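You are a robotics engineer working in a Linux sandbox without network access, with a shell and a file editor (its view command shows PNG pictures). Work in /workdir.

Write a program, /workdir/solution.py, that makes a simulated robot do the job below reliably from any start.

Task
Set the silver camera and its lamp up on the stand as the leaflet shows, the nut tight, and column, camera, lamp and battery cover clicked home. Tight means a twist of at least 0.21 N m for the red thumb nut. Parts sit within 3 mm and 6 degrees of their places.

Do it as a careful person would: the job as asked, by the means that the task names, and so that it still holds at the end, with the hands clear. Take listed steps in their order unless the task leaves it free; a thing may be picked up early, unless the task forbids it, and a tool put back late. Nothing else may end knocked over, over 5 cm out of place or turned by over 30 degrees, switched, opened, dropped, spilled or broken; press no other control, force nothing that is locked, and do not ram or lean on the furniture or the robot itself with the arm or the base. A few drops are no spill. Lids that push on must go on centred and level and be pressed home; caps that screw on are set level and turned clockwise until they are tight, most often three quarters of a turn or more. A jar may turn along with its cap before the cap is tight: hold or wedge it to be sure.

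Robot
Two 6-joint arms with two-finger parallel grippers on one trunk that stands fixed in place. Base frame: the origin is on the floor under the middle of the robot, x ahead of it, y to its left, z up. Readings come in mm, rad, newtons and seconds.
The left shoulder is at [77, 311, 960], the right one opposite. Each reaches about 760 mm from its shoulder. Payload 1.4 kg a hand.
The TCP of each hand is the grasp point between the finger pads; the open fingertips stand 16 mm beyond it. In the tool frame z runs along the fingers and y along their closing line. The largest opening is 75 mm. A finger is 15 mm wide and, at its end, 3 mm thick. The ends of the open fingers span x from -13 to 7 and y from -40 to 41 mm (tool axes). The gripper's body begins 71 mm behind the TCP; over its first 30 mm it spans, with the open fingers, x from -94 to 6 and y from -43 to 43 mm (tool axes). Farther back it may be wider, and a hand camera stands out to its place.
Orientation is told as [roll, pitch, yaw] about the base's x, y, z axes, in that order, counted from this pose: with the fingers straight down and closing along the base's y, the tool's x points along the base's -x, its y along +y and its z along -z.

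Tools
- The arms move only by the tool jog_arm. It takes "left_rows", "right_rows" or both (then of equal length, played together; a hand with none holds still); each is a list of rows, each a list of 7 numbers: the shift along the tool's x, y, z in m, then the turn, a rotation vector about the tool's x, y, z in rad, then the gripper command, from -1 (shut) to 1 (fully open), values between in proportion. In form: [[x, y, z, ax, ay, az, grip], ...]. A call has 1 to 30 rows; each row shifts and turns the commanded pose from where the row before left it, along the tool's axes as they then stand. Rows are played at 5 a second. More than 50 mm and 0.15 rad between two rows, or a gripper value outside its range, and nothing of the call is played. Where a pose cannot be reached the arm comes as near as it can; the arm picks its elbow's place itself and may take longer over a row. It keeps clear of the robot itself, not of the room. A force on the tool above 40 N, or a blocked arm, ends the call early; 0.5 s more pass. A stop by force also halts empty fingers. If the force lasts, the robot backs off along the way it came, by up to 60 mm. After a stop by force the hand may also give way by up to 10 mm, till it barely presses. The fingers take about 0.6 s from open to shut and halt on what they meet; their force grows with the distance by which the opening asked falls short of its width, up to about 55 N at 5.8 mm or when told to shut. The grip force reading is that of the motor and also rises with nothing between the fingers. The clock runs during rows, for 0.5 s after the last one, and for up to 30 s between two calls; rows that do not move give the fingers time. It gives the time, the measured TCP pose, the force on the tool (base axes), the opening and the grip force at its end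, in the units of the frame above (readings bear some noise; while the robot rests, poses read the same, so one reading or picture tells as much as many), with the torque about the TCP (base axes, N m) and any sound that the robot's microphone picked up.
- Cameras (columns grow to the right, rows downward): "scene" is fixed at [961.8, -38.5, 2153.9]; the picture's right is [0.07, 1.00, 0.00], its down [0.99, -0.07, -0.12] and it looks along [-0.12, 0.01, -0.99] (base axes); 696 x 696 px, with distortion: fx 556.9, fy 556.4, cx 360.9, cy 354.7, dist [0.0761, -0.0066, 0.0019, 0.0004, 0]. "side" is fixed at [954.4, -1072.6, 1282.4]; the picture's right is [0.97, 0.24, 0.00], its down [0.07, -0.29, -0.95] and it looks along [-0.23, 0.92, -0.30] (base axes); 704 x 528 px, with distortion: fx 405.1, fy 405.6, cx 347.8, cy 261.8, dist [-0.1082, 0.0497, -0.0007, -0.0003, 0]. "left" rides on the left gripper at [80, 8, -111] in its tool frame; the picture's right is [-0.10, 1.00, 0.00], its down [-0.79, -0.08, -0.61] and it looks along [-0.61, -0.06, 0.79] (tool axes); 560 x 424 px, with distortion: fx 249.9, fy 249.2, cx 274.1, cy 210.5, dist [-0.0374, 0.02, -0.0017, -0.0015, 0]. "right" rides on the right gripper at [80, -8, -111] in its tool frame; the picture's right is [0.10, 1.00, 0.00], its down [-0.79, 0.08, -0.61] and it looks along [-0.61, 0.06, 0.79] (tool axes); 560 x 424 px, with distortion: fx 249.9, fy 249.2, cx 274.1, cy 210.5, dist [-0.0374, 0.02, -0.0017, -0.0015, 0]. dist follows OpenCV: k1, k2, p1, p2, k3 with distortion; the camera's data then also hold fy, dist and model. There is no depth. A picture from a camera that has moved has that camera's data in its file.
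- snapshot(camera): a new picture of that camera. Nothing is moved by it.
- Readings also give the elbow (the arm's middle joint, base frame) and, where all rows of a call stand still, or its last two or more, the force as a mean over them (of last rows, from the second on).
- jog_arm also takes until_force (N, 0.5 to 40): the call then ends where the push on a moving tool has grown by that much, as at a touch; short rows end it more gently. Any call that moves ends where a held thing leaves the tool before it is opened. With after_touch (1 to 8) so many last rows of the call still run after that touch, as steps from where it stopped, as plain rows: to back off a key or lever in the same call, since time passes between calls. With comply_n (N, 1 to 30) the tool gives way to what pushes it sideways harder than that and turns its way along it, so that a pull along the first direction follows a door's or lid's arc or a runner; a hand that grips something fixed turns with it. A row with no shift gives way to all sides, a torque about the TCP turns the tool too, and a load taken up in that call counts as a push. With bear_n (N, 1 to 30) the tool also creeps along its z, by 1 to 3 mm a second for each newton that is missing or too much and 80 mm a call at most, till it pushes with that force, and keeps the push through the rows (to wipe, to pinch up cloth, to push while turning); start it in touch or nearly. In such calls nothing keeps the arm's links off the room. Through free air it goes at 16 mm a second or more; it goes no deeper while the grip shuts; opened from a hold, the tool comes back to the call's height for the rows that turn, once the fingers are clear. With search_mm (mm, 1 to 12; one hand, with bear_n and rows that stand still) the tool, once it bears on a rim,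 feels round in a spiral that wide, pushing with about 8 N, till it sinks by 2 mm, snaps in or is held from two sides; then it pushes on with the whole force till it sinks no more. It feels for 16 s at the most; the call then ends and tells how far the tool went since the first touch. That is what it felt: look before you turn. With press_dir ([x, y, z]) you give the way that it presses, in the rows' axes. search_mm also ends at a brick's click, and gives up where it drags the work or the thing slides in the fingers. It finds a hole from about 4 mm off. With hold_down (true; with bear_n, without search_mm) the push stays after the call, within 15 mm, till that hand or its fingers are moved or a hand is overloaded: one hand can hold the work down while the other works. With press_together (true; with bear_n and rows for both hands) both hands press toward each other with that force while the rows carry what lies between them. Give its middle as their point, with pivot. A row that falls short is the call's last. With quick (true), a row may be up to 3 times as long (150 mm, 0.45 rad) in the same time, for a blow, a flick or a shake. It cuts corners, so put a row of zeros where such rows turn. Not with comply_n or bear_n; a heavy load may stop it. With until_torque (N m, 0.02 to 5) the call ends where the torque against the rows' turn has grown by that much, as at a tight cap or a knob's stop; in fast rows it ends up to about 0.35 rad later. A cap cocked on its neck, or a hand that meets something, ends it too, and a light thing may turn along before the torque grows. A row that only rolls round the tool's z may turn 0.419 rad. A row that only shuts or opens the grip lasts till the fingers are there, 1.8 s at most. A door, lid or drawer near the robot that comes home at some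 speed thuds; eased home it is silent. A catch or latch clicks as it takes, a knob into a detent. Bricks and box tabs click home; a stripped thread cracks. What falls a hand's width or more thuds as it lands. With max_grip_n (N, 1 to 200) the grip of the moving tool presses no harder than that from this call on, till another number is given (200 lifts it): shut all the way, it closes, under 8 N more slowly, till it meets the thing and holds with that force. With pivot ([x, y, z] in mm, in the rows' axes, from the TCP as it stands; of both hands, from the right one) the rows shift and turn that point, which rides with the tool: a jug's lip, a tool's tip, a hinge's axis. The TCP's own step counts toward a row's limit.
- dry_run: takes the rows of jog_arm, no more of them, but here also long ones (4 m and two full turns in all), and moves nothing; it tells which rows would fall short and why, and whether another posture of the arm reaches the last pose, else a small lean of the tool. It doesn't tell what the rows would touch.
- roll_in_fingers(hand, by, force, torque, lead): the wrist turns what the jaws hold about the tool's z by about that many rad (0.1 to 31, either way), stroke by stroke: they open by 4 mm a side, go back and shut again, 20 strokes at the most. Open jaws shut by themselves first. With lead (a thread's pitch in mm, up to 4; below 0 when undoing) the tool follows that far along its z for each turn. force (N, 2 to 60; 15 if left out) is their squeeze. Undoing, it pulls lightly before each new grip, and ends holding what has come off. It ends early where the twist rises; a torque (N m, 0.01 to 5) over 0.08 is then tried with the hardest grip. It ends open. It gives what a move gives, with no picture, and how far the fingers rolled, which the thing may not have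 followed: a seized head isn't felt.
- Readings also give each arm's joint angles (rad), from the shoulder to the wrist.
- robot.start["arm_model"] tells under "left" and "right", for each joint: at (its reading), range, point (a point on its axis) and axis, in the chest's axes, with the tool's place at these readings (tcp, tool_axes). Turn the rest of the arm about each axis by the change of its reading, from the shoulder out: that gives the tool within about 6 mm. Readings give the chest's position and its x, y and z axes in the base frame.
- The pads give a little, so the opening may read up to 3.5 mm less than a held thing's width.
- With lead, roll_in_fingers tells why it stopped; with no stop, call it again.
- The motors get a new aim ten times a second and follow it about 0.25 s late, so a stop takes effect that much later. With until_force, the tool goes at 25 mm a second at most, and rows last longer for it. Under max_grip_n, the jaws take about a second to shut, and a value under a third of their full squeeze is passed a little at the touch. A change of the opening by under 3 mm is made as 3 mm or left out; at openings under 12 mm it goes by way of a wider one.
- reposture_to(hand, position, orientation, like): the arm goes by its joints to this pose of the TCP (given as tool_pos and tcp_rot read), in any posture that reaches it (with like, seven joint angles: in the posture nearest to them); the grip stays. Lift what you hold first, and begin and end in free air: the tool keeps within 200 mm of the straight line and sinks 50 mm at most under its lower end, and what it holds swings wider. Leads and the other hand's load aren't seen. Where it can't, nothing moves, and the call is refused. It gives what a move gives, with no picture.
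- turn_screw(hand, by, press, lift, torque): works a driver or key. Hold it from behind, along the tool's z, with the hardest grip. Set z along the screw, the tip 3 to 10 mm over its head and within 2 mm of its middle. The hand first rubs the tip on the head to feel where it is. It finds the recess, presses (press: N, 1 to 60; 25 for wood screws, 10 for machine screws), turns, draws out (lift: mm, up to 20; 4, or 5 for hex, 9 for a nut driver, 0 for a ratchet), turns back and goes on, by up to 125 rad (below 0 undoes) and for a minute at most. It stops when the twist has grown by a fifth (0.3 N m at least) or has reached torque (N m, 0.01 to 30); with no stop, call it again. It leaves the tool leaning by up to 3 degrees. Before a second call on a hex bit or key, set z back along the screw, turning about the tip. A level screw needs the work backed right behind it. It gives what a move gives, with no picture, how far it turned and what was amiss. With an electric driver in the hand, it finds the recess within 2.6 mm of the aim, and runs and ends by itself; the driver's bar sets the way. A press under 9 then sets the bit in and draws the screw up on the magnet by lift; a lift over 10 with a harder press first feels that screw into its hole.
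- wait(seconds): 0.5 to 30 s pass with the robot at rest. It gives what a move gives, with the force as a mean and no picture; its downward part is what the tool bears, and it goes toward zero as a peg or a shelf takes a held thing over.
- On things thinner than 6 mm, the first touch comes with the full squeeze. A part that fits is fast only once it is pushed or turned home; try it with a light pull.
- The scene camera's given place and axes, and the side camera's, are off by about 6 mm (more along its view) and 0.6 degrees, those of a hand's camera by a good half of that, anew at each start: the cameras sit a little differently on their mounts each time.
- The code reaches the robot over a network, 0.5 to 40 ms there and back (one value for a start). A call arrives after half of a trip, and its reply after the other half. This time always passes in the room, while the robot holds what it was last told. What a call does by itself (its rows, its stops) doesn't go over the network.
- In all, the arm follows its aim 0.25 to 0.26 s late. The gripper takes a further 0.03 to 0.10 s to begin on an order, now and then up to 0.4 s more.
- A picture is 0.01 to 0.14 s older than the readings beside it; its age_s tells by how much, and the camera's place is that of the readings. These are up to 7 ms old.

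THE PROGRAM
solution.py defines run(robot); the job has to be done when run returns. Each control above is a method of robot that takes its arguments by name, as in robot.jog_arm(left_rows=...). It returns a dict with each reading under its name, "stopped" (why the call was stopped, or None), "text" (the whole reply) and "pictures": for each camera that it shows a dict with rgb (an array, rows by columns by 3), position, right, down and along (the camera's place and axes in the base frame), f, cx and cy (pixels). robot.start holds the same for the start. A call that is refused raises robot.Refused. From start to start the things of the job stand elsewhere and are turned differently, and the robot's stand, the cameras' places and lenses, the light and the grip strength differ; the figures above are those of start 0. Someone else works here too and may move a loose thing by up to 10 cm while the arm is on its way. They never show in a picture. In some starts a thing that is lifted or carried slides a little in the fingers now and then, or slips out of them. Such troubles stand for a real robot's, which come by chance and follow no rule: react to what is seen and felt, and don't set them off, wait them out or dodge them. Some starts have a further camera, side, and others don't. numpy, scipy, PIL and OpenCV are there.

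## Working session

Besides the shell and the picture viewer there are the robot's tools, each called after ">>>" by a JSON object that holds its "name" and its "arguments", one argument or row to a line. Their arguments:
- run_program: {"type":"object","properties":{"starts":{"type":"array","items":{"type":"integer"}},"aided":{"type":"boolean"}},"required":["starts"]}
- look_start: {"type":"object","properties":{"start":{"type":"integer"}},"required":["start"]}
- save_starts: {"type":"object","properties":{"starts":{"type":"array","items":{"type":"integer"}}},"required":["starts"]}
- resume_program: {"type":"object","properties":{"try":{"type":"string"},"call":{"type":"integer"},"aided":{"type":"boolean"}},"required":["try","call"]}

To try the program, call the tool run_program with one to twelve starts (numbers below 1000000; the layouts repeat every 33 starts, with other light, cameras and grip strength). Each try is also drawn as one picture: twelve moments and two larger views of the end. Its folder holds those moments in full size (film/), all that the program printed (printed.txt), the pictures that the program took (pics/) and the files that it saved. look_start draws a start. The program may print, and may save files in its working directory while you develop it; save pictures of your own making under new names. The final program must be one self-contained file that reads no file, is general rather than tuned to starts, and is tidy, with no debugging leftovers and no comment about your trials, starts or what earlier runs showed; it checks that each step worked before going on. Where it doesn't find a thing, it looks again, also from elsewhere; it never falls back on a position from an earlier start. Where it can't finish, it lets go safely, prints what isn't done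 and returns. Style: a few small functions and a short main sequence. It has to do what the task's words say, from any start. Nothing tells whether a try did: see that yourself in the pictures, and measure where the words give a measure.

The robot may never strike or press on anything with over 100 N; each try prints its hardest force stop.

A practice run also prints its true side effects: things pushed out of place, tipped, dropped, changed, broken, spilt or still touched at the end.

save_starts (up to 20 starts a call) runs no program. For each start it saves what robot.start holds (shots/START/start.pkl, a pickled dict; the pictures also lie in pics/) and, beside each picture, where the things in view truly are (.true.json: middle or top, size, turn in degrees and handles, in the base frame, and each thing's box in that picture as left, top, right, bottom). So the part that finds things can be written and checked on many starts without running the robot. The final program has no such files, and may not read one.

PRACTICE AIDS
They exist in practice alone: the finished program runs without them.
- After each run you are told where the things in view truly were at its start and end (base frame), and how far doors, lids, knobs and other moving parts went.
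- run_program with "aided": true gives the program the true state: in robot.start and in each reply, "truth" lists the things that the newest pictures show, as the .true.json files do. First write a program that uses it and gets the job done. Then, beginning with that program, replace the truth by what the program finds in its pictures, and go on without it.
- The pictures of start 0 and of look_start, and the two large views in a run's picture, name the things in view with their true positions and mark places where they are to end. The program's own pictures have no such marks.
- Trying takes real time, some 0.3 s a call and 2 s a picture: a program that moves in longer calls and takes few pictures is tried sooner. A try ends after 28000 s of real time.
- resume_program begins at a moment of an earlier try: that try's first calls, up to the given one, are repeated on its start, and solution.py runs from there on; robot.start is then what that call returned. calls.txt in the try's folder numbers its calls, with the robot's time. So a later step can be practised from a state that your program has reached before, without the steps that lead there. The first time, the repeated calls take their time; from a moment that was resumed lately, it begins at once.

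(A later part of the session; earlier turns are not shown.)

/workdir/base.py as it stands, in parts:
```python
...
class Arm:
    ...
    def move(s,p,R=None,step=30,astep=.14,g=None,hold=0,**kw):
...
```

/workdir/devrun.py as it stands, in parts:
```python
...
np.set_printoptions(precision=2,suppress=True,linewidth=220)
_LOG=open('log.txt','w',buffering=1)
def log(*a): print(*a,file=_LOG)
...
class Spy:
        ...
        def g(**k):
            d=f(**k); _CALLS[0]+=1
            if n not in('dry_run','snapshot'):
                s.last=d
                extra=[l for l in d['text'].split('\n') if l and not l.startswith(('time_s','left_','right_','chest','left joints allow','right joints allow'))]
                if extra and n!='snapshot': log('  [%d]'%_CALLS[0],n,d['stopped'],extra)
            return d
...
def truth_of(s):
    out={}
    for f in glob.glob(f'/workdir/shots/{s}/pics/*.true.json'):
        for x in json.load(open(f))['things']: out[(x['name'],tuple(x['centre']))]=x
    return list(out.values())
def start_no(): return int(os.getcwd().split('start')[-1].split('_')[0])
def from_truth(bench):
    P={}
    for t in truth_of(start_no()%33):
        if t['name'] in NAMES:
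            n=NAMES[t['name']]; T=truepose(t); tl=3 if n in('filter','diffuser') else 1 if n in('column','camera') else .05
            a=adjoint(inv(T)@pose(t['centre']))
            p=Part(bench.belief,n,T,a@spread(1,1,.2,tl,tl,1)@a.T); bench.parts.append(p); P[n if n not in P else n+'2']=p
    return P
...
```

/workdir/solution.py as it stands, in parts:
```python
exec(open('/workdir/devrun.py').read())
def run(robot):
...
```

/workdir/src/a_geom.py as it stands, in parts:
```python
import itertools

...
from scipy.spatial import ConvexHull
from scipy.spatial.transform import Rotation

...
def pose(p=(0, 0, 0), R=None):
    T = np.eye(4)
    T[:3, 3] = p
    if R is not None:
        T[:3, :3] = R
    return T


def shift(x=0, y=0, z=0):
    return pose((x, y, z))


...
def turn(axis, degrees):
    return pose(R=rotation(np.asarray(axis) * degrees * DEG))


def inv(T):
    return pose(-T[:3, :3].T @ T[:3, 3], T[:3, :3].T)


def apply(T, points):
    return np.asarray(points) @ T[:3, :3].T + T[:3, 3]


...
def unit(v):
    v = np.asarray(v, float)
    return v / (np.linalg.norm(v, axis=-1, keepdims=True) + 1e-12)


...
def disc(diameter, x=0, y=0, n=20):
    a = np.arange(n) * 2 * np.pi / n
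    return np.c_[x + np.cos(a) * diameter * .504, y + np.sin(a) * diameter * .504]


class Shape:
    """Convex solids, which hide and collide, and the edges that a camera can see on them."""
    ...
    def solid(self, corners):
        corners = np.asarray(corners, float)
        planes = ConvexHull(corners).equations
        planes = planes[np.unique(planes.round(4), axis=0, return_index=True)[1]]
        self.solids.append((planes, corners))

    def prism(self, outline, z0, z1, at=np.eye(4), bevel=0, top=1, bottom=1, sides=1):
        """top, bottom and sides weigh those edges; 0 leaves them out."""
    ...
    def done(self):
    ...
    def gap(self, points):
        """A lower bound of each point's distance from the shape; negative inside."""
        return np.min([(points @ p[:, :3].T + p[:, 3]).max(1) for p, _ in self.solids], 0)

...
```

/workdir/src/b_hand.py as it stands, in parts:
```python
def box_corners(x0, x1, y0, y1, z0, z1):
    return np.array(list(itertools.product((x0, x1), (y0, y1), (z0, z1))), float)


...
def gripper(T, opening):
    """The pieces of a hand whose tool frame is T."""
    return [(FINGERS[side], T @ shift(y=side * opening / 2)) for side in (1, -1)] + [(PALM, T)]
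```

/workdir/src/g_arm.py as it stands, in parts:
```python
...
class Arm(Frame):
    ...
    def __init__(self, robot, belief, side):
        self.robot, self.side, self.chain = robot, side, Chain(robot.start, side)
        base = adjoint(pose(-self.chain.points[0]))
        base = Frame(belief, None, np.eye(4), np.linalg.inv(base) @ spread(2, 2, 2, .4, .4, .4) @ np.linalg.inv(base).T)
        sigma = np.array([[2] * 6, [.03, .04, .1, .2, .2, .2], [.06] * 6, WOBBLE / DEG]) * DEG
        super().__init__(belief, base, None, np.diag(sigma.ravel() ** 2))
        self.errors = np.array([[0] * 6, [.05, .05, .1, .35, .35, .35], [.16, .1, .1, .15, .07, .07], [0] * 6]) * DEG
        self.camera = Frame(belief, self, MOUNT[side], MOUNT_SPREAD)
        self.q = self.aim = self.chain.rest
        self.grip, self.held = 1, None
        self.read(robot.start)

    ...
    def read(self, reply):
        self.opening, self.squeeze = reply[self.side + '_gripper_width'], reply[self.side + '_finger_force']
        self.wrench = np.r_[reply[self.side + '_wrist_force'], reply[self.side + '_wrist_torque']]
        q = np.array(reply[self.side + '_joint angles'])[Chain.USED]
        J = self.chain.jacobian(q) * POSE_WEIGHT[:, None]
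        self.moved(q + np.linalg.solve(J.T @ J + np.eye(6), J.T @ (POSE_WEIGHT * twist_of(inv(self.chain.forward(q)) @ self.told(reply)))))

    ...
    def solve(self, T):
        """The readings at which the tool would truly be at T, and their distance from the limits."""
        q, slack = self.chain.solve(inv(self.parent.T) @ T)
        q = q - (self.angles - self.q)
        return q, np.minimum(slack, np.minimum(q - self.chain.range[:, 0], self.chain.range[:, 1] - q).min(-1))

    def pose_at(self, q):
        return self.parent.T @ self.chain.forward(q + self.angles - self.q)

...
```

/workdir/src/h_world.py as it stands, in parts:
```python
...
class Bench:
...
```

View /workdir/v/a.png

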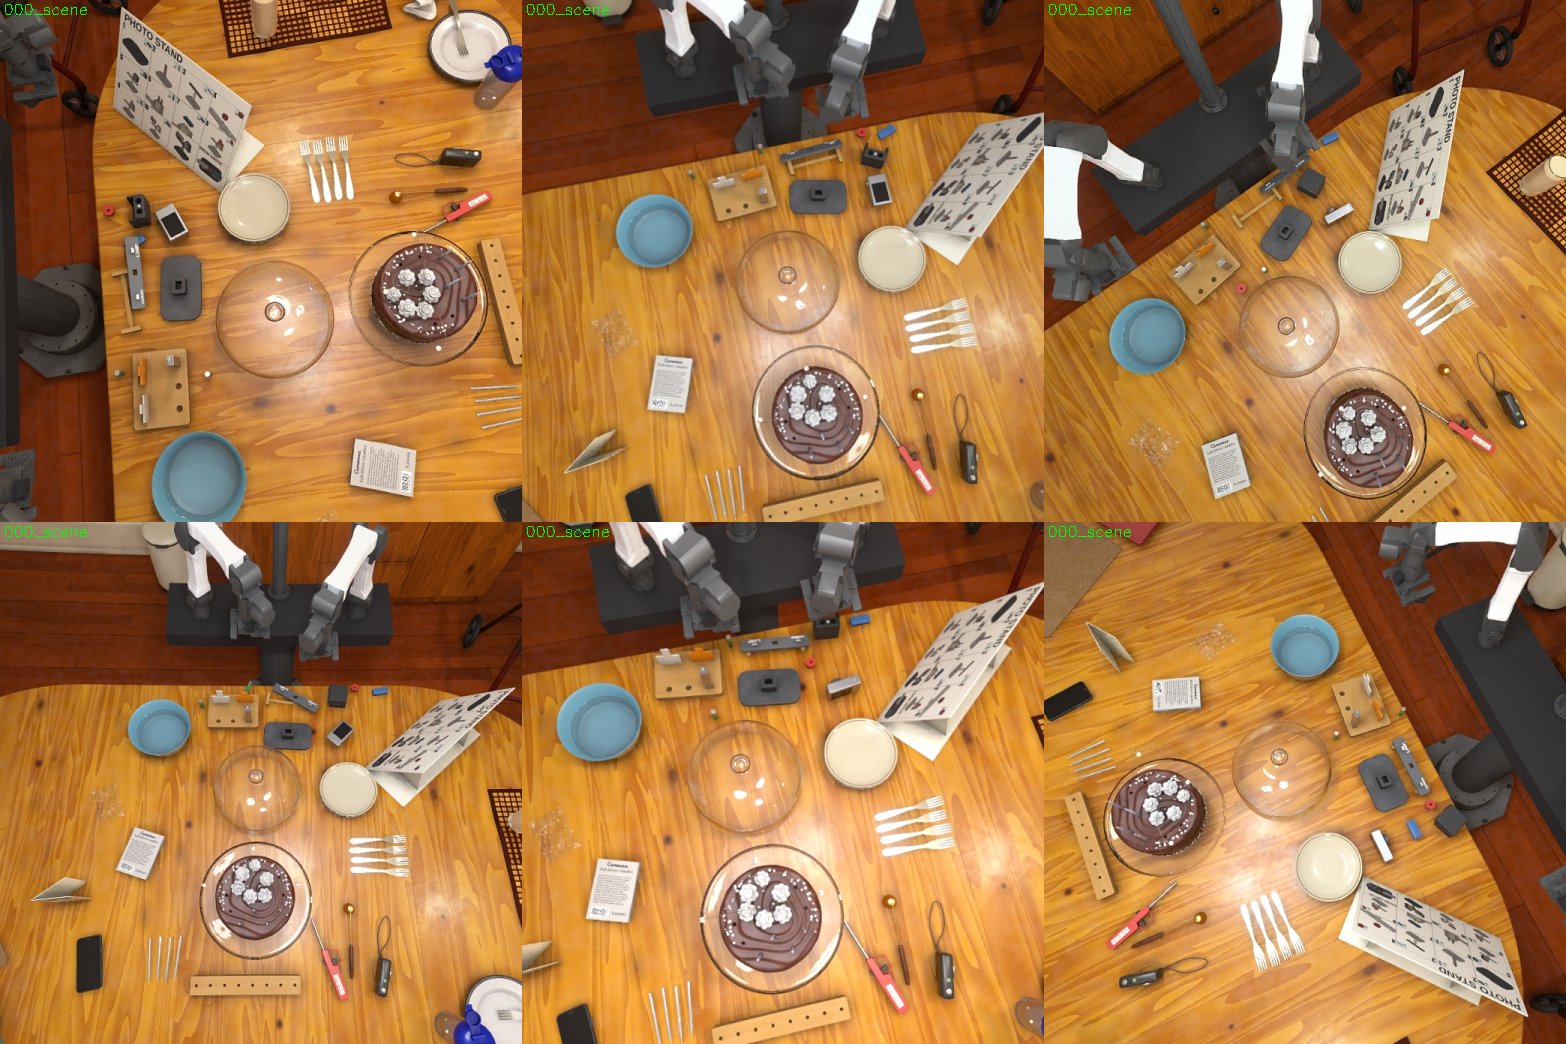

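```bash
cd /workdir; cat > src/i_space.py <<'EOF'
# ---------------------------------------------------------------- clearances and free paths

def surface(solids, spacing):
    """Points spread over the faces of convex solids."""
    points = []
    for _, corners in solids:
        for triangle in corners[ConvexHull(corners).simplices]:
            n = int(np.linalg.norm(triangle - np.roll(triangle, 1, 0), axis=1).max() / spacing * 1.5) + 1
            points.append(np.array([(i, j, n - i - j) for i in range(n + 1) for j in range(n + 1 - i)]) / n @ triangle)
    points = np.concatenate([corners for _, corners in solids] + points)
    return points[np.unique((points / spacing).round(), axis=0, return_index=True)[1]]


class Cloud:
    """Balls that move together."""

    def __init__(self, points, sizes):
        self.points = np.array(points, float)
        self.sizes = sizes + np.zeros(len(self.points))
        self.middle = (self.points.min(0) + self.points.max(0)) / 2
        self.radius = (np.linalg.norm(self.points - self.middle, axis=1) + self.sizes).max()

    def gap(self, points):
        return (cdist(points, self.points) - self.sizes).min(1)


def finger_clouds(side):
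    tip, root = surface(FINGERS[side].solids[:2], 3.5), surface(FINGERS[side].solids[2:5], 8)
    return [Cloud(tip, 0), Cloud(root, np.clip(-.1 * (root[:, 2] + 15), 0, 4))]


def camera_cloud(mount):
    box = apply(mount, [0, 0, -14])
    return Cloud(np.linspace(box, [-10, 0, -135], 7), [27] + [13] * 6)


def link_clouds(chain):
    p = chain.points
    return {1: Cloud(np.linspace(p[1], p[2], 8), 52), 2: Cloud(np.linspace(p[2], p[3], 8), np.linspace(66, 48, 8)),
            3: Cloud([p[3], chain.wrist, p[4], p[4] + 22 * unit(p[4] - chain.wrist)], [48, 42, 44, 40])}


FINGER_CLOUDS = {side: finger_clouds(side) for side in FINGERS}
PALM_CLOUD = Cloud(surface(PALM.solids, 14), 5)
CAMERA_CLOUDS = {side: camera_cloud(mount) for side, mount in MOUNT.items()}
PART_CLOUDS = {name: Cloud(surface(shape.solids, 5), 0) for name, shape in SHAPES.items()}


def block(*limits):
    shape = Shape()
    shape.solid(box_corners(*limits))
    return shape.done(), np.eye(4)


FURNITURE = [block(100, 2000, -1500, 1500, 0, TABLE - 1.5), block(-200, 135, -400, 400, 850, 925), block(-200, 70, -70, 70, 0, 1600)]


def hand_clouds(side, T, opening):
    """The clouds of a hand at the tool poses T, each with its poses."""
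    clouds = [(PALM_CLOUD, T), (CAMERA_CLOUDS[side], T)]
    for finger, pieces in FINGER_CLOUDS.items():
        moved = T.copy()
        moved[:, :3, 3] += T[:, :3, 1] * finger * np.reshape(opening, (-1, 1)) / 2
        clouds += [(cloud, moved) for cloud in pieces]
    return clouds


def hand_obstacles(side, T, opening):
    return gripper(T, opening) + [(CAMERA_CLOUDS[side], T)]


def arm_clouds(arm, q, opening):
    links = arm.parent.T @ arm.chain.links(q + arm.angles - arm.q)
    return hand_clouds(arm.side, links[:, 5] @ arm.chain.tool, opening) + [(c, links[:, j]) for j, c in arm.links.items() if j > 1]


def arm_obstacles(arm, q, opening):
    links = arm.parent.T @ arm.chain.links(q + arm.angles - arm.q)
    return hand_obstacles(arm.side, links[5] @ arm.chain.tool, opening) + [(c, links[j]) for j, c in arm.links.items()]


def clearance(clouds, obstacles, most=30., least=-1.):
    """For each pose of the clouds, the gap to the nearest obstacle; it is exact only between least and most."""
    gaps = np.full(len(clouds[0][1]), float(most))
    middles = np.concatenate([T[:, :3, :3] @ cloud.middle + T[:, :3, 3] for cloud, T in clouds])
    for obstacle, place in obstacles if len(gaps) else ():
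        back = inv(place)
        for (cloud, T), rough in zip(clouds, obstacle.gap(apply(back, middles)).reshape(len(clouds), -1)):
            near = np.flatnonzero((rough - cloud.radius < gaps) & (gaps > least))
            for some in np.split(near, range(200, len(near), 200)) if len(near) else ():
                M = back @ T[some]
                points = cloud.points @ M[:, :3, :3].transpose(0, 2, 1) + M[:, None, :3, 3]
                gaps[some] = np.minimum(gaps[some], (obstacle.gap(points.reshape(-1, 3)).reshape(len(some), -1) - cloud.sizes).min(1))
    return gaps


def plan_path(arm, goal, obstacles, opening):
    """Postures that lead to the goal with room to spare: straight if that is free, else by one or two others."""
    def room(q):
        clouds = arm_clouds(arm, q, opening)
        if arm.held:
            clouds.append((PART_CLOUDS[arm.held.name], arm.pose_at(q) @ arm.held.T))
        return clearance(clouds, obstacles, 30)

    def travel(a, b):
        return np.linalg.norm((a - b) * JOINT_REACH, axis=-1)

    def leg(a, b):
        q = np.linspace(a, b, int(travel(a, b) / 12) + 2)[1:]
        needed = np.minimum(ends[0] + .2 * travel(q, arm.q), ends[1] + .2 * travel(q, goal)).clip(max=22)
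        return q if all((room(q[s]) >= needed[s]).all() for s in (slice(0, None, 4), slice(None))) else None

    ends = np.minimum(room(np.array([arm.q, goal])) - 3, 10)
    straight = leg(arm.q, goal)
    if straight is not None:
        return straight
    rng = np.random.default_rng(0)
    share = rng.uniform(-.3, 1.3, (1500, 1)).clip(0, 1)
    vias = arm.q + share * (goal - arm.q) + (rng.normal(size=(1500, 6)) * [.3, .3, .3, .5, .4, .5] + [0, -.3, 0, 0, 0, 0]) * rng.uniform(.15, 1.5, (1500, 1))
    vias = vias[arm.solve(arm.pose_at(vias))[1] > .08]
    vias = vias[np.argsort(travel(arm.q, vias) + travel(vias, goal))]
    vias = vias[room(vias) > 25]
    outs, ins = [], []
    for via in np.r_[vias[:20], vias[20::8]]:
        out, back = leg(arm.q, via), leg(via, goal)
        if out is not None and back is not None:
            return np.r_[out, back]
        outs += [] if out is None else [(via, out)]
        ins += [] if back is None else [(via, back)]
    for (a, out), (b, back) in itertools.product(outs[:8], ins[:8]):
        across = leg(a, b)
        if across is not None:
            return np.r_[out, across, back]
    return None


JOINT_REACH = np.array([500, 500, 420, 250, 200, 110])
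EOF
cat > src/j_grasp.py <<'EOF'
# ---------------------------------------------------------------- grasps

PAD = np.array([(x, 0, z) for z in np.arange(-12, 16.5, 2) for x in np.arange(6, -26, -2) if x > -9.4 - .7 * (11 - z)])
FINGERTIP = shift(z=-12)

# For each part: the axis that the fingers close along, the width there, and places for the fingertips.
HOLDS = {
    'column': [(X, 22, [(0, 0, z) for z in (25, 55, 78, 90)]), (Y, 16, [(0, 0, z) for z in (25, 55, 78, 90)])],
    'bracket': [(Y, 36, [(x, 0, z) for x in (0, -14, 14, -32, 32) for z in (1, 9)]),
                (Z, 9, [(x, y, 4.5) for x in (-28, 28) for y in (-3, 3)])],
    'nut': [(X, 30, [(0, y, 10) for y in (-4, 0, 4)])],
    'lamp': [(X, 69.5, [(0, y, z) for y in (1, 6) for z in (20, 40, 52, 58)]),
             (Y, 29, [(x, .4, z) for x in (-12, -6, 0, 6, 12) for z in (50, 57)]),
             (Z, 70, [(x, y, 35) for x in (-24, 0, 24) for y in (-4, 2)])],
    'camera': [(Y, 31, [(-18, 0, 44), (-18, 0, 36), (-25, 0, 42), (-30, 0, 30), (40, 0, 45)]),
               (Z, 57.7, [(x, y, 28.8) for x in (-16, 0, 16, 30) for y in (-4, 2)])],
    'cover': [(Y, 26, [(x, 0, 9.5) for x in (-16, -5, 0, 5, 16)]), (X, 58, [(0, y, 9.5) for y in (-4, 0, 4)])],
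    'battery': [(X, 14, [(0, y, z) for y in (0, 3) for z in (10, 24, 34, 39)])],
    'filter': [(Y, 3, [(-3, 0, 73), (3, 0, 73), (-22, 0, 50), (22, 0, 50)]), (X, 21, [(0, y, 73) for y in (-3, 3)]), (X, 64, [(0, 0, 35)])],
    'diffuser': [(Y, 3, [(-3, 0, 88), (3, 0, 88), (-22, 0, 50), (22, 0, 50)]), (X, 21, [(0, y, 86) for y in (-3, 3)]), (X, 64, [(0, 0, 35)])],
}
ROUND = {'nut': 18, 'battery': 18}
SYMMETRY = {'column': 2, 'cover': 2, 'filter': 2, 'diffuser': 2, **ROUND}


def turns_of(name):
    """The turns about its own axis that leave a part looking the same."""
    count = SYMMETRY.get(name, 1)
    return np.array([turn(Z, 360 * k / count) for k in range(count)])


class Grasps:
    """Ways to hold a part: tool poses in the part's frame, with the width held and a cost for a poor hold."""

    def __init__(self, name):
        shape, found = SHAPES[name], []
        for axis, width, tips in HOLDS[name]:
            across = Z if axis is not Z else X
            frames = [pose(tip, np.c_[np.cross(way * axis, across), way * axis, across]) @ turn(Y, a) @ FINGERTIP
                      for tip in tips for way in (1, -1) for a in np.arange(0, 360, 7.5)]
            found += [(T, width) for T in frames]
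        T, width = map(np.array, zip(*found))
        part = [(shape, np.eye(4))]
        free = np.min([clearance(hand_clouds('left', T @ shift(z=-back), wide(width)), part, 4) for back in (0, 15, 35)], 0)
        T, width, free = (a[free > 1] for a in (T, width, free))
        pads = [(PAD + Y * side * width[:, None, None] / 2) @ T[:, :3, :3].transpose(0, 2, 1) + T[:, None, :3, 3] for side in (1, -1)]
        touch = np.all([shape.gap(p.reshape(-1, 3)).reshape(len(T), -1) < 1.2 for p in pads], 0)
        area = touch.sum(1)
        centre = np.einsum('nk,nki->ni', touch, (pads[0] + pads[1]) / 2) / area.clip(min=1)[:, None]
        cost = 1.5 / np.sqrt(area.clip(min=1)) + .1 * (4 - free) + .015 * np.linalg.norm(centre[:, :2], axis=1)
        self.T, self.width, self.centre, self.cost = (a[area >= 4] for a in (T, width, centre, cost))


def wide(width):
    """The opening with which to come at a part."""
    return np.minimum(np.maximum(width + 16, 22), 75)


def eased(width):
    """The opening with which to leave a part."""
    return np.minimum(np.maximum(width + 9, 14), 75)


GRASPS = functools.lru_cache(None)(Grasps)


def ease_of(arm, T, opening, moves, obstacles, load=None):
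    """The cost of having the tool at each pose T, and at these moves from it; infinite where that cannot be."""
    poses = [move(T) for move in moves]
    postures, slack = map(np.array, zip(*[arm.solve(P) for P in poses]))
    cost = np.where(slack.min(0) > .07, 2 * (.25 - slack.min(0)).clip(min=0), np.inf)
    gap = np.full(len(T), 12.)
    for q in postures:
        ok = np.isfinite(cost) & (gap > 2.4)
        gap[ok] = np.minimum(gap[ok], clearance(arm_clouds(arm, q[ok], opening[ok]), obstacles, 12, 2.4))
    return np.where(gap > 2.4, cost + .04 * (12 - gap), np.inf)


def back(distance):
    return lambda T: T @ shift(z=-distance)


def up(distance):
    return lambda T: shift(z=distance) @ T
EOF
sed -i 's/^import itertools/import functools\nimport itertools/; s/^from scipy.spatial.transform/from scipy.spatial.distance import cdist\nfrom scipy.spatial.transform/' src/a_geom.py
python3 - <<'EOF'
s=open('/workdir/src/g_arm.py').read()
s=s.replace("        self.grip, self.held = 1, None\n","        self.grip, self.held, self.links = 1, None, link_clouds(self.chain)\n")
open('/workdir/src/g_arm.py','w').write(s)
s=open('/workdir/src/a_geom.py').read()
s=s.replace("return np.min([(points @ p[:, :3].T + p[:, 3]).max(1) for p, _ in self.solids], 0)","return np.min([(p[:, :3] @ points.T + p[:, 3:]).max(0) for p, _ in self.solids], 0)")
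open('/workdir/src/a_geom.py','w').write(s)
s=open('/workdir/devrun.py').read()
s=s.replace("_LOG=open('log.txt','w',buffering=1)","_LOG=open('log.txt','w',buffering=1) if '/runs/' in os.getcwd() else sys.stdout")
s=s.replace("def from_truth(bench):\n    P={}\n    for t in truth_of(start_no()%33):","def from_truth(bench,s=None):\n    P={}\n    for t in truth_of((start_no() if s is None else s)%33):")
s+='''
class Fake:
    def __init__(s,n): s.start=pickle.load(open(f'/workdir/shots/{n}/start.pkl','rb'))
def bystanders(P):
    f=P['foot'].place()[:3,3]; out=[]
    for d,h,x,y in ((330,170,255,-120),(240,82,20,-480),(230,40,235,185)):
        s=Shape(); s.prism(disc(d),0,h); out.append((s.done(),shift(f[0]+x,f[1]+y,760)))
    s=Shape(); s.solid(np.r_[box_corners(-220,220,-110,100,0,0),box_corners(-220,220,-10,60,275,275)]); out.append((s.done(),shift(f[0]+88,f[1]+478,760)@turn(Z,-48)))
    return out
'''
open('/workdir/sol.py','w').write(s)
EOF
rm devrun.py
cat > p1.py <<'EOF'
from sol import *
t=time.time()
for n in HOLDS: g=GRASPS(n); print(n,len(g.T),np.unique(g.width,return_counts=True),'%.1f'%(time.time()-t))
SEAT={'column':('foot',shift(z=15),30),'bracket':('column',shift(z=110),20),'nut':('bracket',shift(z=9),12),'lamp':('bracket',shift(60,0,9),8),'battery':('lamp',shift(15,0,44),26),'battery2':('lamp',shift(-15,0,44),26),'cover':('lamp',shift(z=70),8),'filter':('lamp',shift(0,-20,20),42),'diffuser':('lamp',shift(0,-28,8),54),'camera':('bracket',shift(-68,0,9),8)}
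for s in range(33):
    B=Bench(Fake(s)); P=from_truth(B,s); by=bystanders(P); line='%2d %d,%d'%(s,*P['foot'].T[:2,3]); t=time.time()
    if P['foot'].T[0,1]<0: P['foot'].T=P['foot'].T@turn(Z,180)
    for n,(on,seat,depth) in SEAT.items():
        p=P[n]; g=GRASPS(p.name); obs=FURNITURE+by+[(o.shape,o.place()) for o in B.parts if o is not p]; goal=P[on].place()@seat; S=turns_of(p.name); line+=' |'+n[:3]
        for a in B.arms:
            pk=ease_of(a,(p.place()@S[:,None]@g.T).reshape(-1,4,4),np.tile(wide(g.width),len(S)),[back(0),back(45),up(35)],obs).reshape(len(S),-1).min(0)
            pl=ease_of(a,(goal@S[:,None]@g.T).reshape(-1,4,4),np.tile(eased(g.width),len(S)),[back(0),back(35),up(depth+10)],obs).reshape(len(S),-1).min(0)
            tot=pk+pl+g.cost; i=tot.argmin()
            line+=' '+(('%s%d'%(a.side[0].upper(),g.width[i])) if np.isfinite(tot[i]) else ('p' if np.isfinite(pk).any() else '-')+('q' if np.isfinite(pl).any() else '-')).ljust(3)
        p.T=goal@(shift(z=-16) if n[:3] in('bat','fil') else np.eye(4))
    print(line,'%.0f'%(time.time()-t),flush=True)
EOF
export OPENBLAS_NUM_THREADS=1; python3 p1.py
```

```text
column 698 (array([16, 22]), array([348, 350])) 0.2
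bracket 944 (array([ 9, 36]), array([238, 706])) 0.5
nut 288 (array([30]), array([288])) 0.6
lamp 1054 (array([29. , 69.5, 70. ]), array([226, 420, 408])) 1.1
camera 1059 (array([31. , 57.7]), array([318, 741])) 1.6
cover 768 (array([26, 58]), array([480, 288])) 1.7
battery 768 (array([14]), array([768])) 1.9
filter 568 (array([ 3, 21, 64]), array([360, 112,  96])) 2.0
diffuser 584 (array([ 3, 21, 64]), array([340, 148,  96])) 2.1
 0 577,52 |col L22 R22 |bra pq  pq  |nut L30 pq  |lam L69 -q  |bat L14 R14 |bat L14 R14 |cov pq  -q  |fil L21 R21 |dif pq  R21 |cam p-  --  2
 1 527,48 |col L22 R22 |bra L36 R36 |nut L30 -q  |lam L69 R29 |bat -q  R14 |bat L14 R14 |cov pq  -q  |fil L21 R21 |dif pq  R21 |cam pq  --  2
 2 582,-101 |col -q  R22 |bra pq  pq  |nut pq  R30 |lam p-  R69 |bat pq  R14 |bat -q  R14 |cov pq  pq  |fil -q  R21 |dif -q  R21 |cam p-  --  2
 3 473,-109 |col L16 R16 |bra L36 R36 |nut pq  R30 |lam pq  pq  |bat L14 R14 |bat -q  R14 |cov pq  pq  |fil pq  R21 |dif --  R21 |cam L31 pq  2
 4 555,42 |col L22 R22 |bra pq  pq  |nut L30 pq  |lam pq  -q  |bat L14 R14 |bat L14 R14 |cov pq  -q  |fil L21 R21 |dif L21 R21 |cam p-  --  2
 5 588,41 |col L22 R22 |bra pq  pq  |nut pq  pq  |lam pq  pq  |bat -q  R14 |bat L14 R14 |cov pq  -q  |fil L21 R21 |dif pq  R21 |cam p-  --  2
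 6 403,43 |col L16 R16 |bra L36 pq  |nut L30 R30 |lam L29 R29 |bat -q  R14 |bat L14 R14 |cov L58 -q  |fil pq  R3  |dif pq  pq  |cam pq  -q  2
 7 516,20 |col L16 R22 |bra pq  R36 |nut L30 R30 |lam L69 R29 |bat L14 R14 |bat L14 R14 |cov pq  -q  |fil L21 R21 |dif pq  R21 |cam p-  --  2
 8 511,58 |col L22 R22 |bra L36 pq  |nut L30 pq  |lam L69 -q  |bat -q  -q  |bat L14 R14 |cov pq  -q  |fil L21 R21 |dif pq  R21 |cam L31 --  2
 9 511,8 |col -q  R22 |bra L36 pq  |nut L30 -q  |lam L29 -q  |bat L14 R14 |bat L14 R14 |cov pq  pq  |fil L21 R21 |dif pq  R21 |cam pq  --  2
10 519,-92 |col -q  R16 |bra pq  R36 |nut pq  R30 |lam L69 R29 |bat -q  R14 |bat -q  R14 |cov pq  R26 |fil pq  R21 |dif -q  R21 |cam p-  --  2
11 533,-102 |col -q  R22 |bra pq  R36 |nut pq  R30 |lam pq  R29 |bat -q  R14 |bat L14 R14 |cov pq  pq  |fil pq  R21 |dif -q  R21 |cam L31 --  2
12 513,71 |col L22 R22 |bra L36 R36 |nut L30 -q  |lam pq  -q  |bat L14 R14 |bat -q  pq  |cov pq  -q  |fil L21 R21 |dif -q  R21 |cam pq  --  2
13 439,112 |col L16 R16 |bra L36 pq  |nut L30 -q  |lam L29 R29 |bat L14 R14 |bat L14 R14 |cov L58 -q  |fil L21 pq  |dif pq  pq  |cam L31 --  2
14 528,28 |col L22 R22 |bra L36 pq  |nut L30 pq  |lam L69 -q  |bat -q  R14 |bat L14 R14 |cov pq  pq  |fil L21 R21 |dif pq  R21 |cam pq  --  2
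15 418,-65 |col L16 R22 |bra pq  R36 |nut -q  R30 |lam pq  pq  |bat -q  -q  |bat L14 R14 |cov pq  pq  |fil p-  R21 |dif --  R21 |cam L31 pq  2
16 437,20 |col L16 R16 |bra L36 R36 |nut L30 R30 |lam L29 -q  |bat L14 R14 |bat L14 R14 |cov L26 R26 |fil pq  R3  |dif pq  pq  |cam L31 -q  2
17 502,100 |col L16 R22 |bra L36 pq  |nut L30 pq  |lam L69 R29 |bat L14 R14 |bat -q  pq  |cov L26 -q  |fil L21 R21 |dif L21 R21 |cam pq  --  2
18 540,31 |col L22 R22 |bra L36 R36 |nut L30 -q  |lam pq  pq  |bat L14 R14 |bat pq  R14 |cov pq  -q  |fil L21 R21 |dif pq  R21 |cam pq  --  2
19 505,39 |col L22 R22 |bra L36 pq  |nut L30 pq  |lam pq  pq  |bat -q  R14 |bat L14 R14 |cov L26 pq  |fil L21 R21 |dif pq  R21 |cam pq  --  2
20 541,-84 |col -q  R22 |bra pq  R36 |nut pq  R30 |lam pq  R69 |bat -q  R14 |bat -q  pq  |cov -q  -q  |fil pq  R21 |dif -q  R21 |cam -q  --  2
21 529,49 |col L22 R22 |bra L36 R36 |nut L30 pq  |lam pq  pq  |bat L14 R14 |bat -q  R14 |cov L26 -q  |fil L21 R21 |dif pq  R21 |cam -q  --  2
22 403,-15 |col L16 R16 |bra L36 R36 |nut L30 R30 |lam L29 R29 |bat L14 R14 |bat -q  R14 |cov pq  R26 |fil pq  R3  |dif pq  pq  |cam L31 -q  2
23 529,-6 |col L16 R22 |bra pq  pq  |nut L30 pq  |lam L69 R29 |bat L14 R14 |bat -q  R14 |cov pq  -q  |fil pq  R21 |dif pq  R21 |cam L31 --  2
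24 492,-65 |col -q  R16 |bra pq  R36 |nut -q  -q  |lam L29 R29 |bat L14 R14 |bat -q  -q  |cov pq  pq  |fil -q  R21 |dif -q  R21 |cam pq  --  2
25 509,48 |col L16 R22 |bra L36 pq  |nut L30 pq  |lam pq  pq  |bat L14 R14 |bat -q  R14 |cov pq  -q  |fil L21 R21 |dif pq  R21 |cam pq  --  2
26 517,-10 |col L22 R22 |bra pq  pq  |nut L30 -q  |lam pq  pq  |bat L14 R14 |bat -q  R14 |cov pq  R26 |fil L21 R21 |dif pq  R21 |cam p-  --  2
27 534,-15 |col L16 R22 |bra L36 pq  |nut L30 R30 |lam L69 pq  |bat -q  R14 |bat -q  R14 |cov pq  -q  |fil pq  R21 |dif pq  R21 |cam pq  --  2
28 480,-97 |col -q  R16 |bra pq  R36 |nut pq  R30 |lam L29 R29 |bat -q  R14 |bat L14 R14 |cov pq  R58 |fil pq  R21 |dif -q  R21 |cam pq  -q  2
29 542,-29 |col -q  R22 |bra pq  R36 |nut pq  R30 |lam pq  pq  |bat L14 R14 |bat -q  R14 |cov pq  -q  |fil -q  R21 |dif -q  R21 |cam -q  --  2
30 522,14 |col L16 R22 |bra L36 R36 |nut L30 R30 |lam L69 R29 |bat -q  R14 |bat -q  R14 |cov pq  pq  |fil L21 R21 |dif pq  R21 |cam L31 --  2
31 522,-12 |col L22 R22 |bra pq  R36 |nut L30 pq  |lam L69 R69 |bat L14 R14 |bat -q  R14 |cov pq  R26 |fil L21 R21 |dif pq  R21 |cam p-  --  2
32 506,-58 |col -q  R22 |bra pq  R36 |nut L30 R30 |lam pq  pq  |bat -q  -q  |bat L14 R14 |cov pq  pq  |fil L21 R21 |dif -q  R21 |cam -q  --  2
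```

```bash
cd /workdir && wc -l src/*.py sol.py p1.py && cat src/a_geom.py src/b_hand.py src/d_parts.py
```

```text
  181 src/a_geom.py
   39 src/b_hand.py
  183 src/c_vision.py
   83 src/d_parts.py
   88 src/e_chain.py
   73 src/f_belief.py
  159 src/g_arm.py
   76 src/h_world.py
  137 src/i_space.py
   84 src/j_grasp.py
   60 sol.py
   16 p1.py
 1179 total
import functools
import itertools

import cv2
import numpy as np
from scipy.spatial import ConvexHull
from scipy.spatial.distance import cdist
from scipy.spatial.transform import Rotation

DEG = np.pi / 180
X, Y, Z = np.eye(3)


# ---------------------------------------------------------------- poses (4 x 4, mm)

def pose(p=(0, 0, 0), R=None):
    T = np.eye(4)
    T[:3, 3] = p
    if R is not None:
        T[:3, :3] = R
    return T


def shift(x=0, y=0, z=0):
    return pose((x, y, z))


def rotation(vector):
    return cv2.Rodrigues(np.asarray(vector, float))[0]


def rotvec(R):
    return Rotation.from_matrix(R[:3, :3]).as_rotvec()


def turn(axis, degrees):
    return pose(R=rotation(np.asarray(axis) * degrees * DEG))


def inv(T):
    return pose(-T[:3, :3].T @ T[:3, 3], T[:3, :3].T)


def apply(T, points):
    return np.asarray(points) @ T[:3, :3].T + T[:3, 3]


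def expand(twist):
    return pose(twist[:3], rotation(twist[3:]))


def twist_of(T):
    return np.r_[T[:3, 3], rotvec(T)]


def skew(v):
    return np.array([[0, -v[2], v[1]], [v[2], 0, -v[0]], [-v[1], v[0], 0]])


def adjoint(T):
    R = T[:3, :3]
    return np.block([[R, skew(T[:3, 3]) @ R], [np.zeros((3, 3)), R]])


def unit(v):
    v = np.asarray(v, float)
    return v / (np.linalg.norm(v, axis=-1, keepdims=True) + 1e-12)


def blend(A, B, s):
    return pose(A[:3, 3] + s * (B[:3, 3] - A[:3, 3]), A[:3, :3] @ rotation(s * rotvec(inv(A) @ B)))


def heading(v):
    return np.degrees(np.arctan2(v[1], v[0]))


def angle(a, b):
    return np.degrees(np.arccos(np.clip(unit(a) @ unit(b), -1, 1)))


def spread(*sigmas):
    """Covariance of a twist from three lengths (mm) and three angles (degrees)."""
    return np.diag((np.array(sigmas, float) * [1, 1, 1, DEG, DEG, DEG]) ** 2)


# ---------------------------------------------------------------- shapes

def rect(w, d, radius=0, x=0, y=0):
    """Counter-clockwise outline of a rectangle, its corners rounded by radius."""
    arc = np.linspace(0, 90, 5) if radius else [0]
    return np.array([(x + sx * (w / 2 - radius) + radius * np.cos((90 * k + a) * DEG),
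                      y + sy * (d / 2 - radius) + radius * np.sin((90 * k + a) * DEG))
                     for k, (sx, sy) in enumerate([(1, 1), (-1, 1), (-1, -1), (1, -1)]) for a in arc])


def disc(diameter, x=0, y=0, n=20):
    a = np.arange(n) * 2 * np.pi / n
    return np.c_[x + np.cos(a) * diameter * .504, y + np.sin(a) * diameter * .504]


class Shape:
    """Convex solids, which hide and collide, and the edges that a camera can see on them."""

    def __init__(self):
        self.solids, self.rows, self.patches = [], [], []

    def edge(self, at, a, b, n1, n2, smooth=0, bevel=0, shade=0, weight=1):
        """n1 and n2 are the normals of the faces that meet; shade is +1 where the left side is the brighter."""
        R = at[:3, :3]
        self.rows.append(np.r_[apply(at, a), apply(at, b), R @ n1, R @ n2, smooth, bevel, shade, weight])

    def solid(self, corners):
        corners = np.asarray(corners, float)
        planes = ConvexHull(corners).equations
        planes = planes[np.unique(planes.round(4), axis=0, return_index=True)[1]]
        self.solids.append((planes, corners))

    def prism(self, outline, z0, z1, at=np.eye(4), bevel=0, top=1, bottom=1, sides=1):
        """top, bottom and sides weigh those edges; 0 leaves them out."""
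        n = len(outline)
        low, high = np.c_[outline, [z0] * n], np.c_[outline, [z1] * n]
        normals = unit(np.cross(np.roll(low, -1, 0) - low, Z))
        for i in range(n):
            j = (i + 1) % n
            self.edge(at, high[i], high[j], normals[i], Z, 0, bevel, 0, top)
            self.edge(at, low[i], low[j], normals[i], -Z, 0, bevel, 0, bottom)
            smooth = normals[i] @ normals[j] > .8
            self.edge(at, low[j], high[j], normals[i], normals[j], smooth, 0 if smooth else bevel, 0, sides)
        self.solid(apply(at, np.r_[low, high]))

    def mark(self, outline, z, at=np.eye(4), shade=-1, weight=1.5):
        """A darker (-1) or brighter (+1) figure on a face that looks along +z."""
        points = np.c_[outline, [z] * len(outline)]
        for a, b in zip(points, np.roll(points, -1, 0)):
            self.edge(at, a, b, Z, Z, 0, 0, shade, weight)

    def add(self, other, at):
        for r in other.rows:
            self.edge(at, r[:3], r[3:6], r[6:9], r[9:12], *r[12:])
        for planes, corners in other.solids:
            self.solids.append((planes @ inv(at), apply(at, corners)))
        return self

    def done(self):
        rows = np.array([r for r in self.rows if r[-1] > 0]).reshape(-1, 16)
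        self.a, self.b, self.n1, self.n2 = np.split(rows[:, :12], 4, 1)
        self.smooth, self.bevel, self.shade, self.weight = rows[:, 12:].T
        self.corners = np.concatenate([c for _, c in self.solids])
        self.middle = (self.corners.min(0) + self.corners.max(0)) / 2
        self.radius = np.linalg.norm(self.corners - self.middle, axis=1).max()
        return self

    def hides(self, eye, points, grow):
        """Which points lie behind the shape (grown by so many mm), seen from the eye."""
        hidden = np.zeros(len(points), bool)
        rays = points - eye
        along = np.clip(rays @ (self.middle - eye) / (rays * rays).sum(1), 0, 1)
        near = np.linalg.norm(eye + along[:, None] * rays - self.middle, axis=1) < self.radius + 2 * abs(grow)
        if near.any():
            for planes, _ in self.solids:
                rate = rays[near] @ planes[:, :3].T
                rate[abs(rate) < 1e-9] = 1e-9
                t = (grow - planes[:, :3] @ eye - planes[:, 3]) / rate
                enter = np.where(rate < 0, t, 0).max(1)
                hidden[near] |= enter < np.where(rate > 0, t, 1).min(1).clip(max=1)
        return hidden

    def gap(self, points):
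        """A lower bound of each point's distance from the shape; negative inside."""
        return np.min([(p[:, :3] @ points.T + p[:, 3:]).max(0) for p, _ in self.solids], 0)

    def edge_points(self, index, fraction, eye):
        """Points on edges as the eye sees them: a rounded edge lies a little inside the sharp one."""
        a, b, n1, n2 = self.a[index], self.b[index], self.n1[index], self.n2[index]
        points = a + fraction[:, None] * (b - a)
        ray = eye - points
        both = ((n1 * ray).sum(1) > 0) & ((n2 * ray).sum(1) > 0)
        rim = unit(np.cross(b - a, ray))
        rim *= np.sign((rim * (n1 + n2)).sum(1))[:, None]
        return points + self.bevel[index, None] * (np.where(both[:, None], unit(n1 + n2), rim) - n1 - n2), ~both
def box_corners(x0, x1, y0, y1, z0, z1):
    return np.array(list(itertools.product((x0, x1), (y0, y1), (z0, z1))), float)


def finger_shape(side):
    """One finger in the tool frame, its pad in the plane y = 0."""
    shape, mirror = Shape(), np.array([1, side, 1.])
    sections = [(16.5, 2, -6), (11, 3, -9.4), (-12.7, 7.3, -26), (-35, 16.5, -41), (-49, 22.5, -60), (-58, 23.5, -90)]
    rings = [box_corners(back, 6.6, 0, thick, z, z) * mirror for z, thick, back in sections]
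    for a, b in zip(rings, rings[1:]):
        shape.solid(np.r_[a, b])
    shape.solid(box_corners(-94, 6.6, 0, 24, -70, -56) * mirror)
    shape.solid(box_corners(*((-94, -60) if side > 0 else (-30, 6.6)), -38, 0, -70, -59) * mirror)
    outer = [(6.6, 0, 16.5), (6.6, 2, 16.5), (6.6, 7.3, -12.7)] + (
        [(6.6, 22.3, -48.5), (6.6, 23.9, -58)] if side > 0 else [(6.6, 22.9, -50.3), (6.6, 23, -64)])
    inner = [(3.6, 0, 16.5), (-9.4, 0, 11), (-25.5, 0, -12), (-40.6, 0, -35)]
    for line in (np.array(outer) * mirror, np.array(inner) * mirror):
        for a, b in zip(line, line[1:]):
            shape.edge(np.eye(4), a, b, X, X)
    return shape.done()


def palm_shape():
    shape = Shape()
    shape.solid(box_corners(-94, 4, -43, 43, -95, -70))
    shape.solid(box_corners(-76, -12, -32, 32, -205, -95))
    return shape.done()


FINGERS = {side: finger_shape(side) for side in (1, -1)}
PALM = palm_shape()
MOUNT = {'left': pose([80.3, 8, -110.8], rotation([-.4955, -.5475, 1.601])),
         'right': pose([80.3, -8.3, -111.3], rotation([-.5323, -.4838, 1.4147]))}
MOUNT_SPREAD = spread(2.5, 2.5, 4, .25, .25, .25)


def gripper(T, opening):
    """The pieces of a hand whose tool frame is T."""
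    return [(FINGERS[side], T @ shift(y=side * opening / 2)) for side in (1, -1)] + [(PALM, T)]
# ---------------------------------------------------------------- the parts (origin bottom centre, z up, front -y)

TABLE = 760
FRONT, BACK, UNDER = turn(X, 90), turn(X, -90) @ turn(Z, 180), turn(X, 180)


def foot_shape(s):
    s.prism(rect(180, 110, 29.4), 0, 13, bevel=3.8, bottom=.4)
    s.prism(rect(44, 35.7, 4.6), 13, 45, bottom=.5)
    s.mark(rect(22.6, 16.6), 45)


def column_shape(s):
    s.prism(rect(22, 16), 0, 110.2)
    s.prism(rect(16.1, 11.2), 110.2, 117, bevel=.5)
    s.prism(disc(5.6), 117, 130)


def bracket_shape(s):
    s.prism(rect(200, 36, 6), 0, 9.1, bevel=1.6)
    s.mark(rect(16.6, 11.6), 9.1)
    for x in (-68, 60):
        s.prism(rect(16, 10, 0, x), 9.1, 15.6, top=.5, bottom=.5, sides=.5)
        s.mark(rect(13.2, 7.2, 0, x), 17, shade=1)


def nut_shape(s):
    s.prism(disc(29.8), 0, 17.3)
    s.mark(disc(7.5), 17.3)


def lamp_shape(s):
    s.prism(rect(69.8, 29, 0, 0, .4), 0, 70, bevel=3.9)
    for side in (-1, 1):
        s.mark(disc(16.6, 15 * side), 70)
        s.prism(rect(3.5, 20.5, 0, 34.7 * side, -22.9), 0, 62)
        s.prism(rect(5, 2.5, 0, 30.5 * side, -31.9), 4.3, 60, top=0, bottom=0, sides=.3)
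    s.prism(rect(66, 19, 0, 0, -23.6), 0, 4.3, sides=0, top=.3)
    s.mark(rect(16.8, 10.9), 0, UNDER)


def camera_shape(s):
    s.prism(rect(96.5, 31.4), 0, 57.7, bevel=5.8)
    s.mark(rect(62.4, 44, 0, -10.1, 28.8), 15.3, BACK)
    s.prism(disc(43.9, 11.7, 27.3), 15.7, 19.8, FRONT)
    s.prism(disc(32.7, 11.7, 27.3), 19.8, 28.7, FRONT)
    s.mark(rect(17.2, 10.8), 0, UNDER)
    s.mark(rect(15.7, 32.4, 0, -35.7, 23.3), 16.2, FRONT)
    s.prism(disc(10.2, -33), 57.7, 60, top=.5, bottom=.5)


def cover_shape(s):
    s.prism(rect(58.3, 26.2, 3.5), 0, 13.6, bevel=2.5)


def battery_shape(s):
    s.prism(disc(13.8), 0, 48.3)


def filter_shape(s, top=83):
    s.prism(rect(64, 3), 0, 63.4)
    s.prism(rect(21.1, 3), 63.4, top, bottom=0)


def diffuser_shape(s):
    filter_shape(s, 100)


def holder_shape(s):
    s.prism(rect(190, 140, 8), 0, 22, bevel=1.3, bottom=.5)
    for x in (0, 55):
        s.mark(disc(16.3, x, 45), 22)


def make(build):
    shape = Shape()
    build(shape)
    return shape.done()


SHAPES = {build.__name__[:-6]: make(build) for build in (
    foot_shape, column_shape, bracket_shape, nut_shape, lamp_shape, camera_shape, cover_shape, battery_shape,
    filter_shape, diffuser_shape, holder_shape)}
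```

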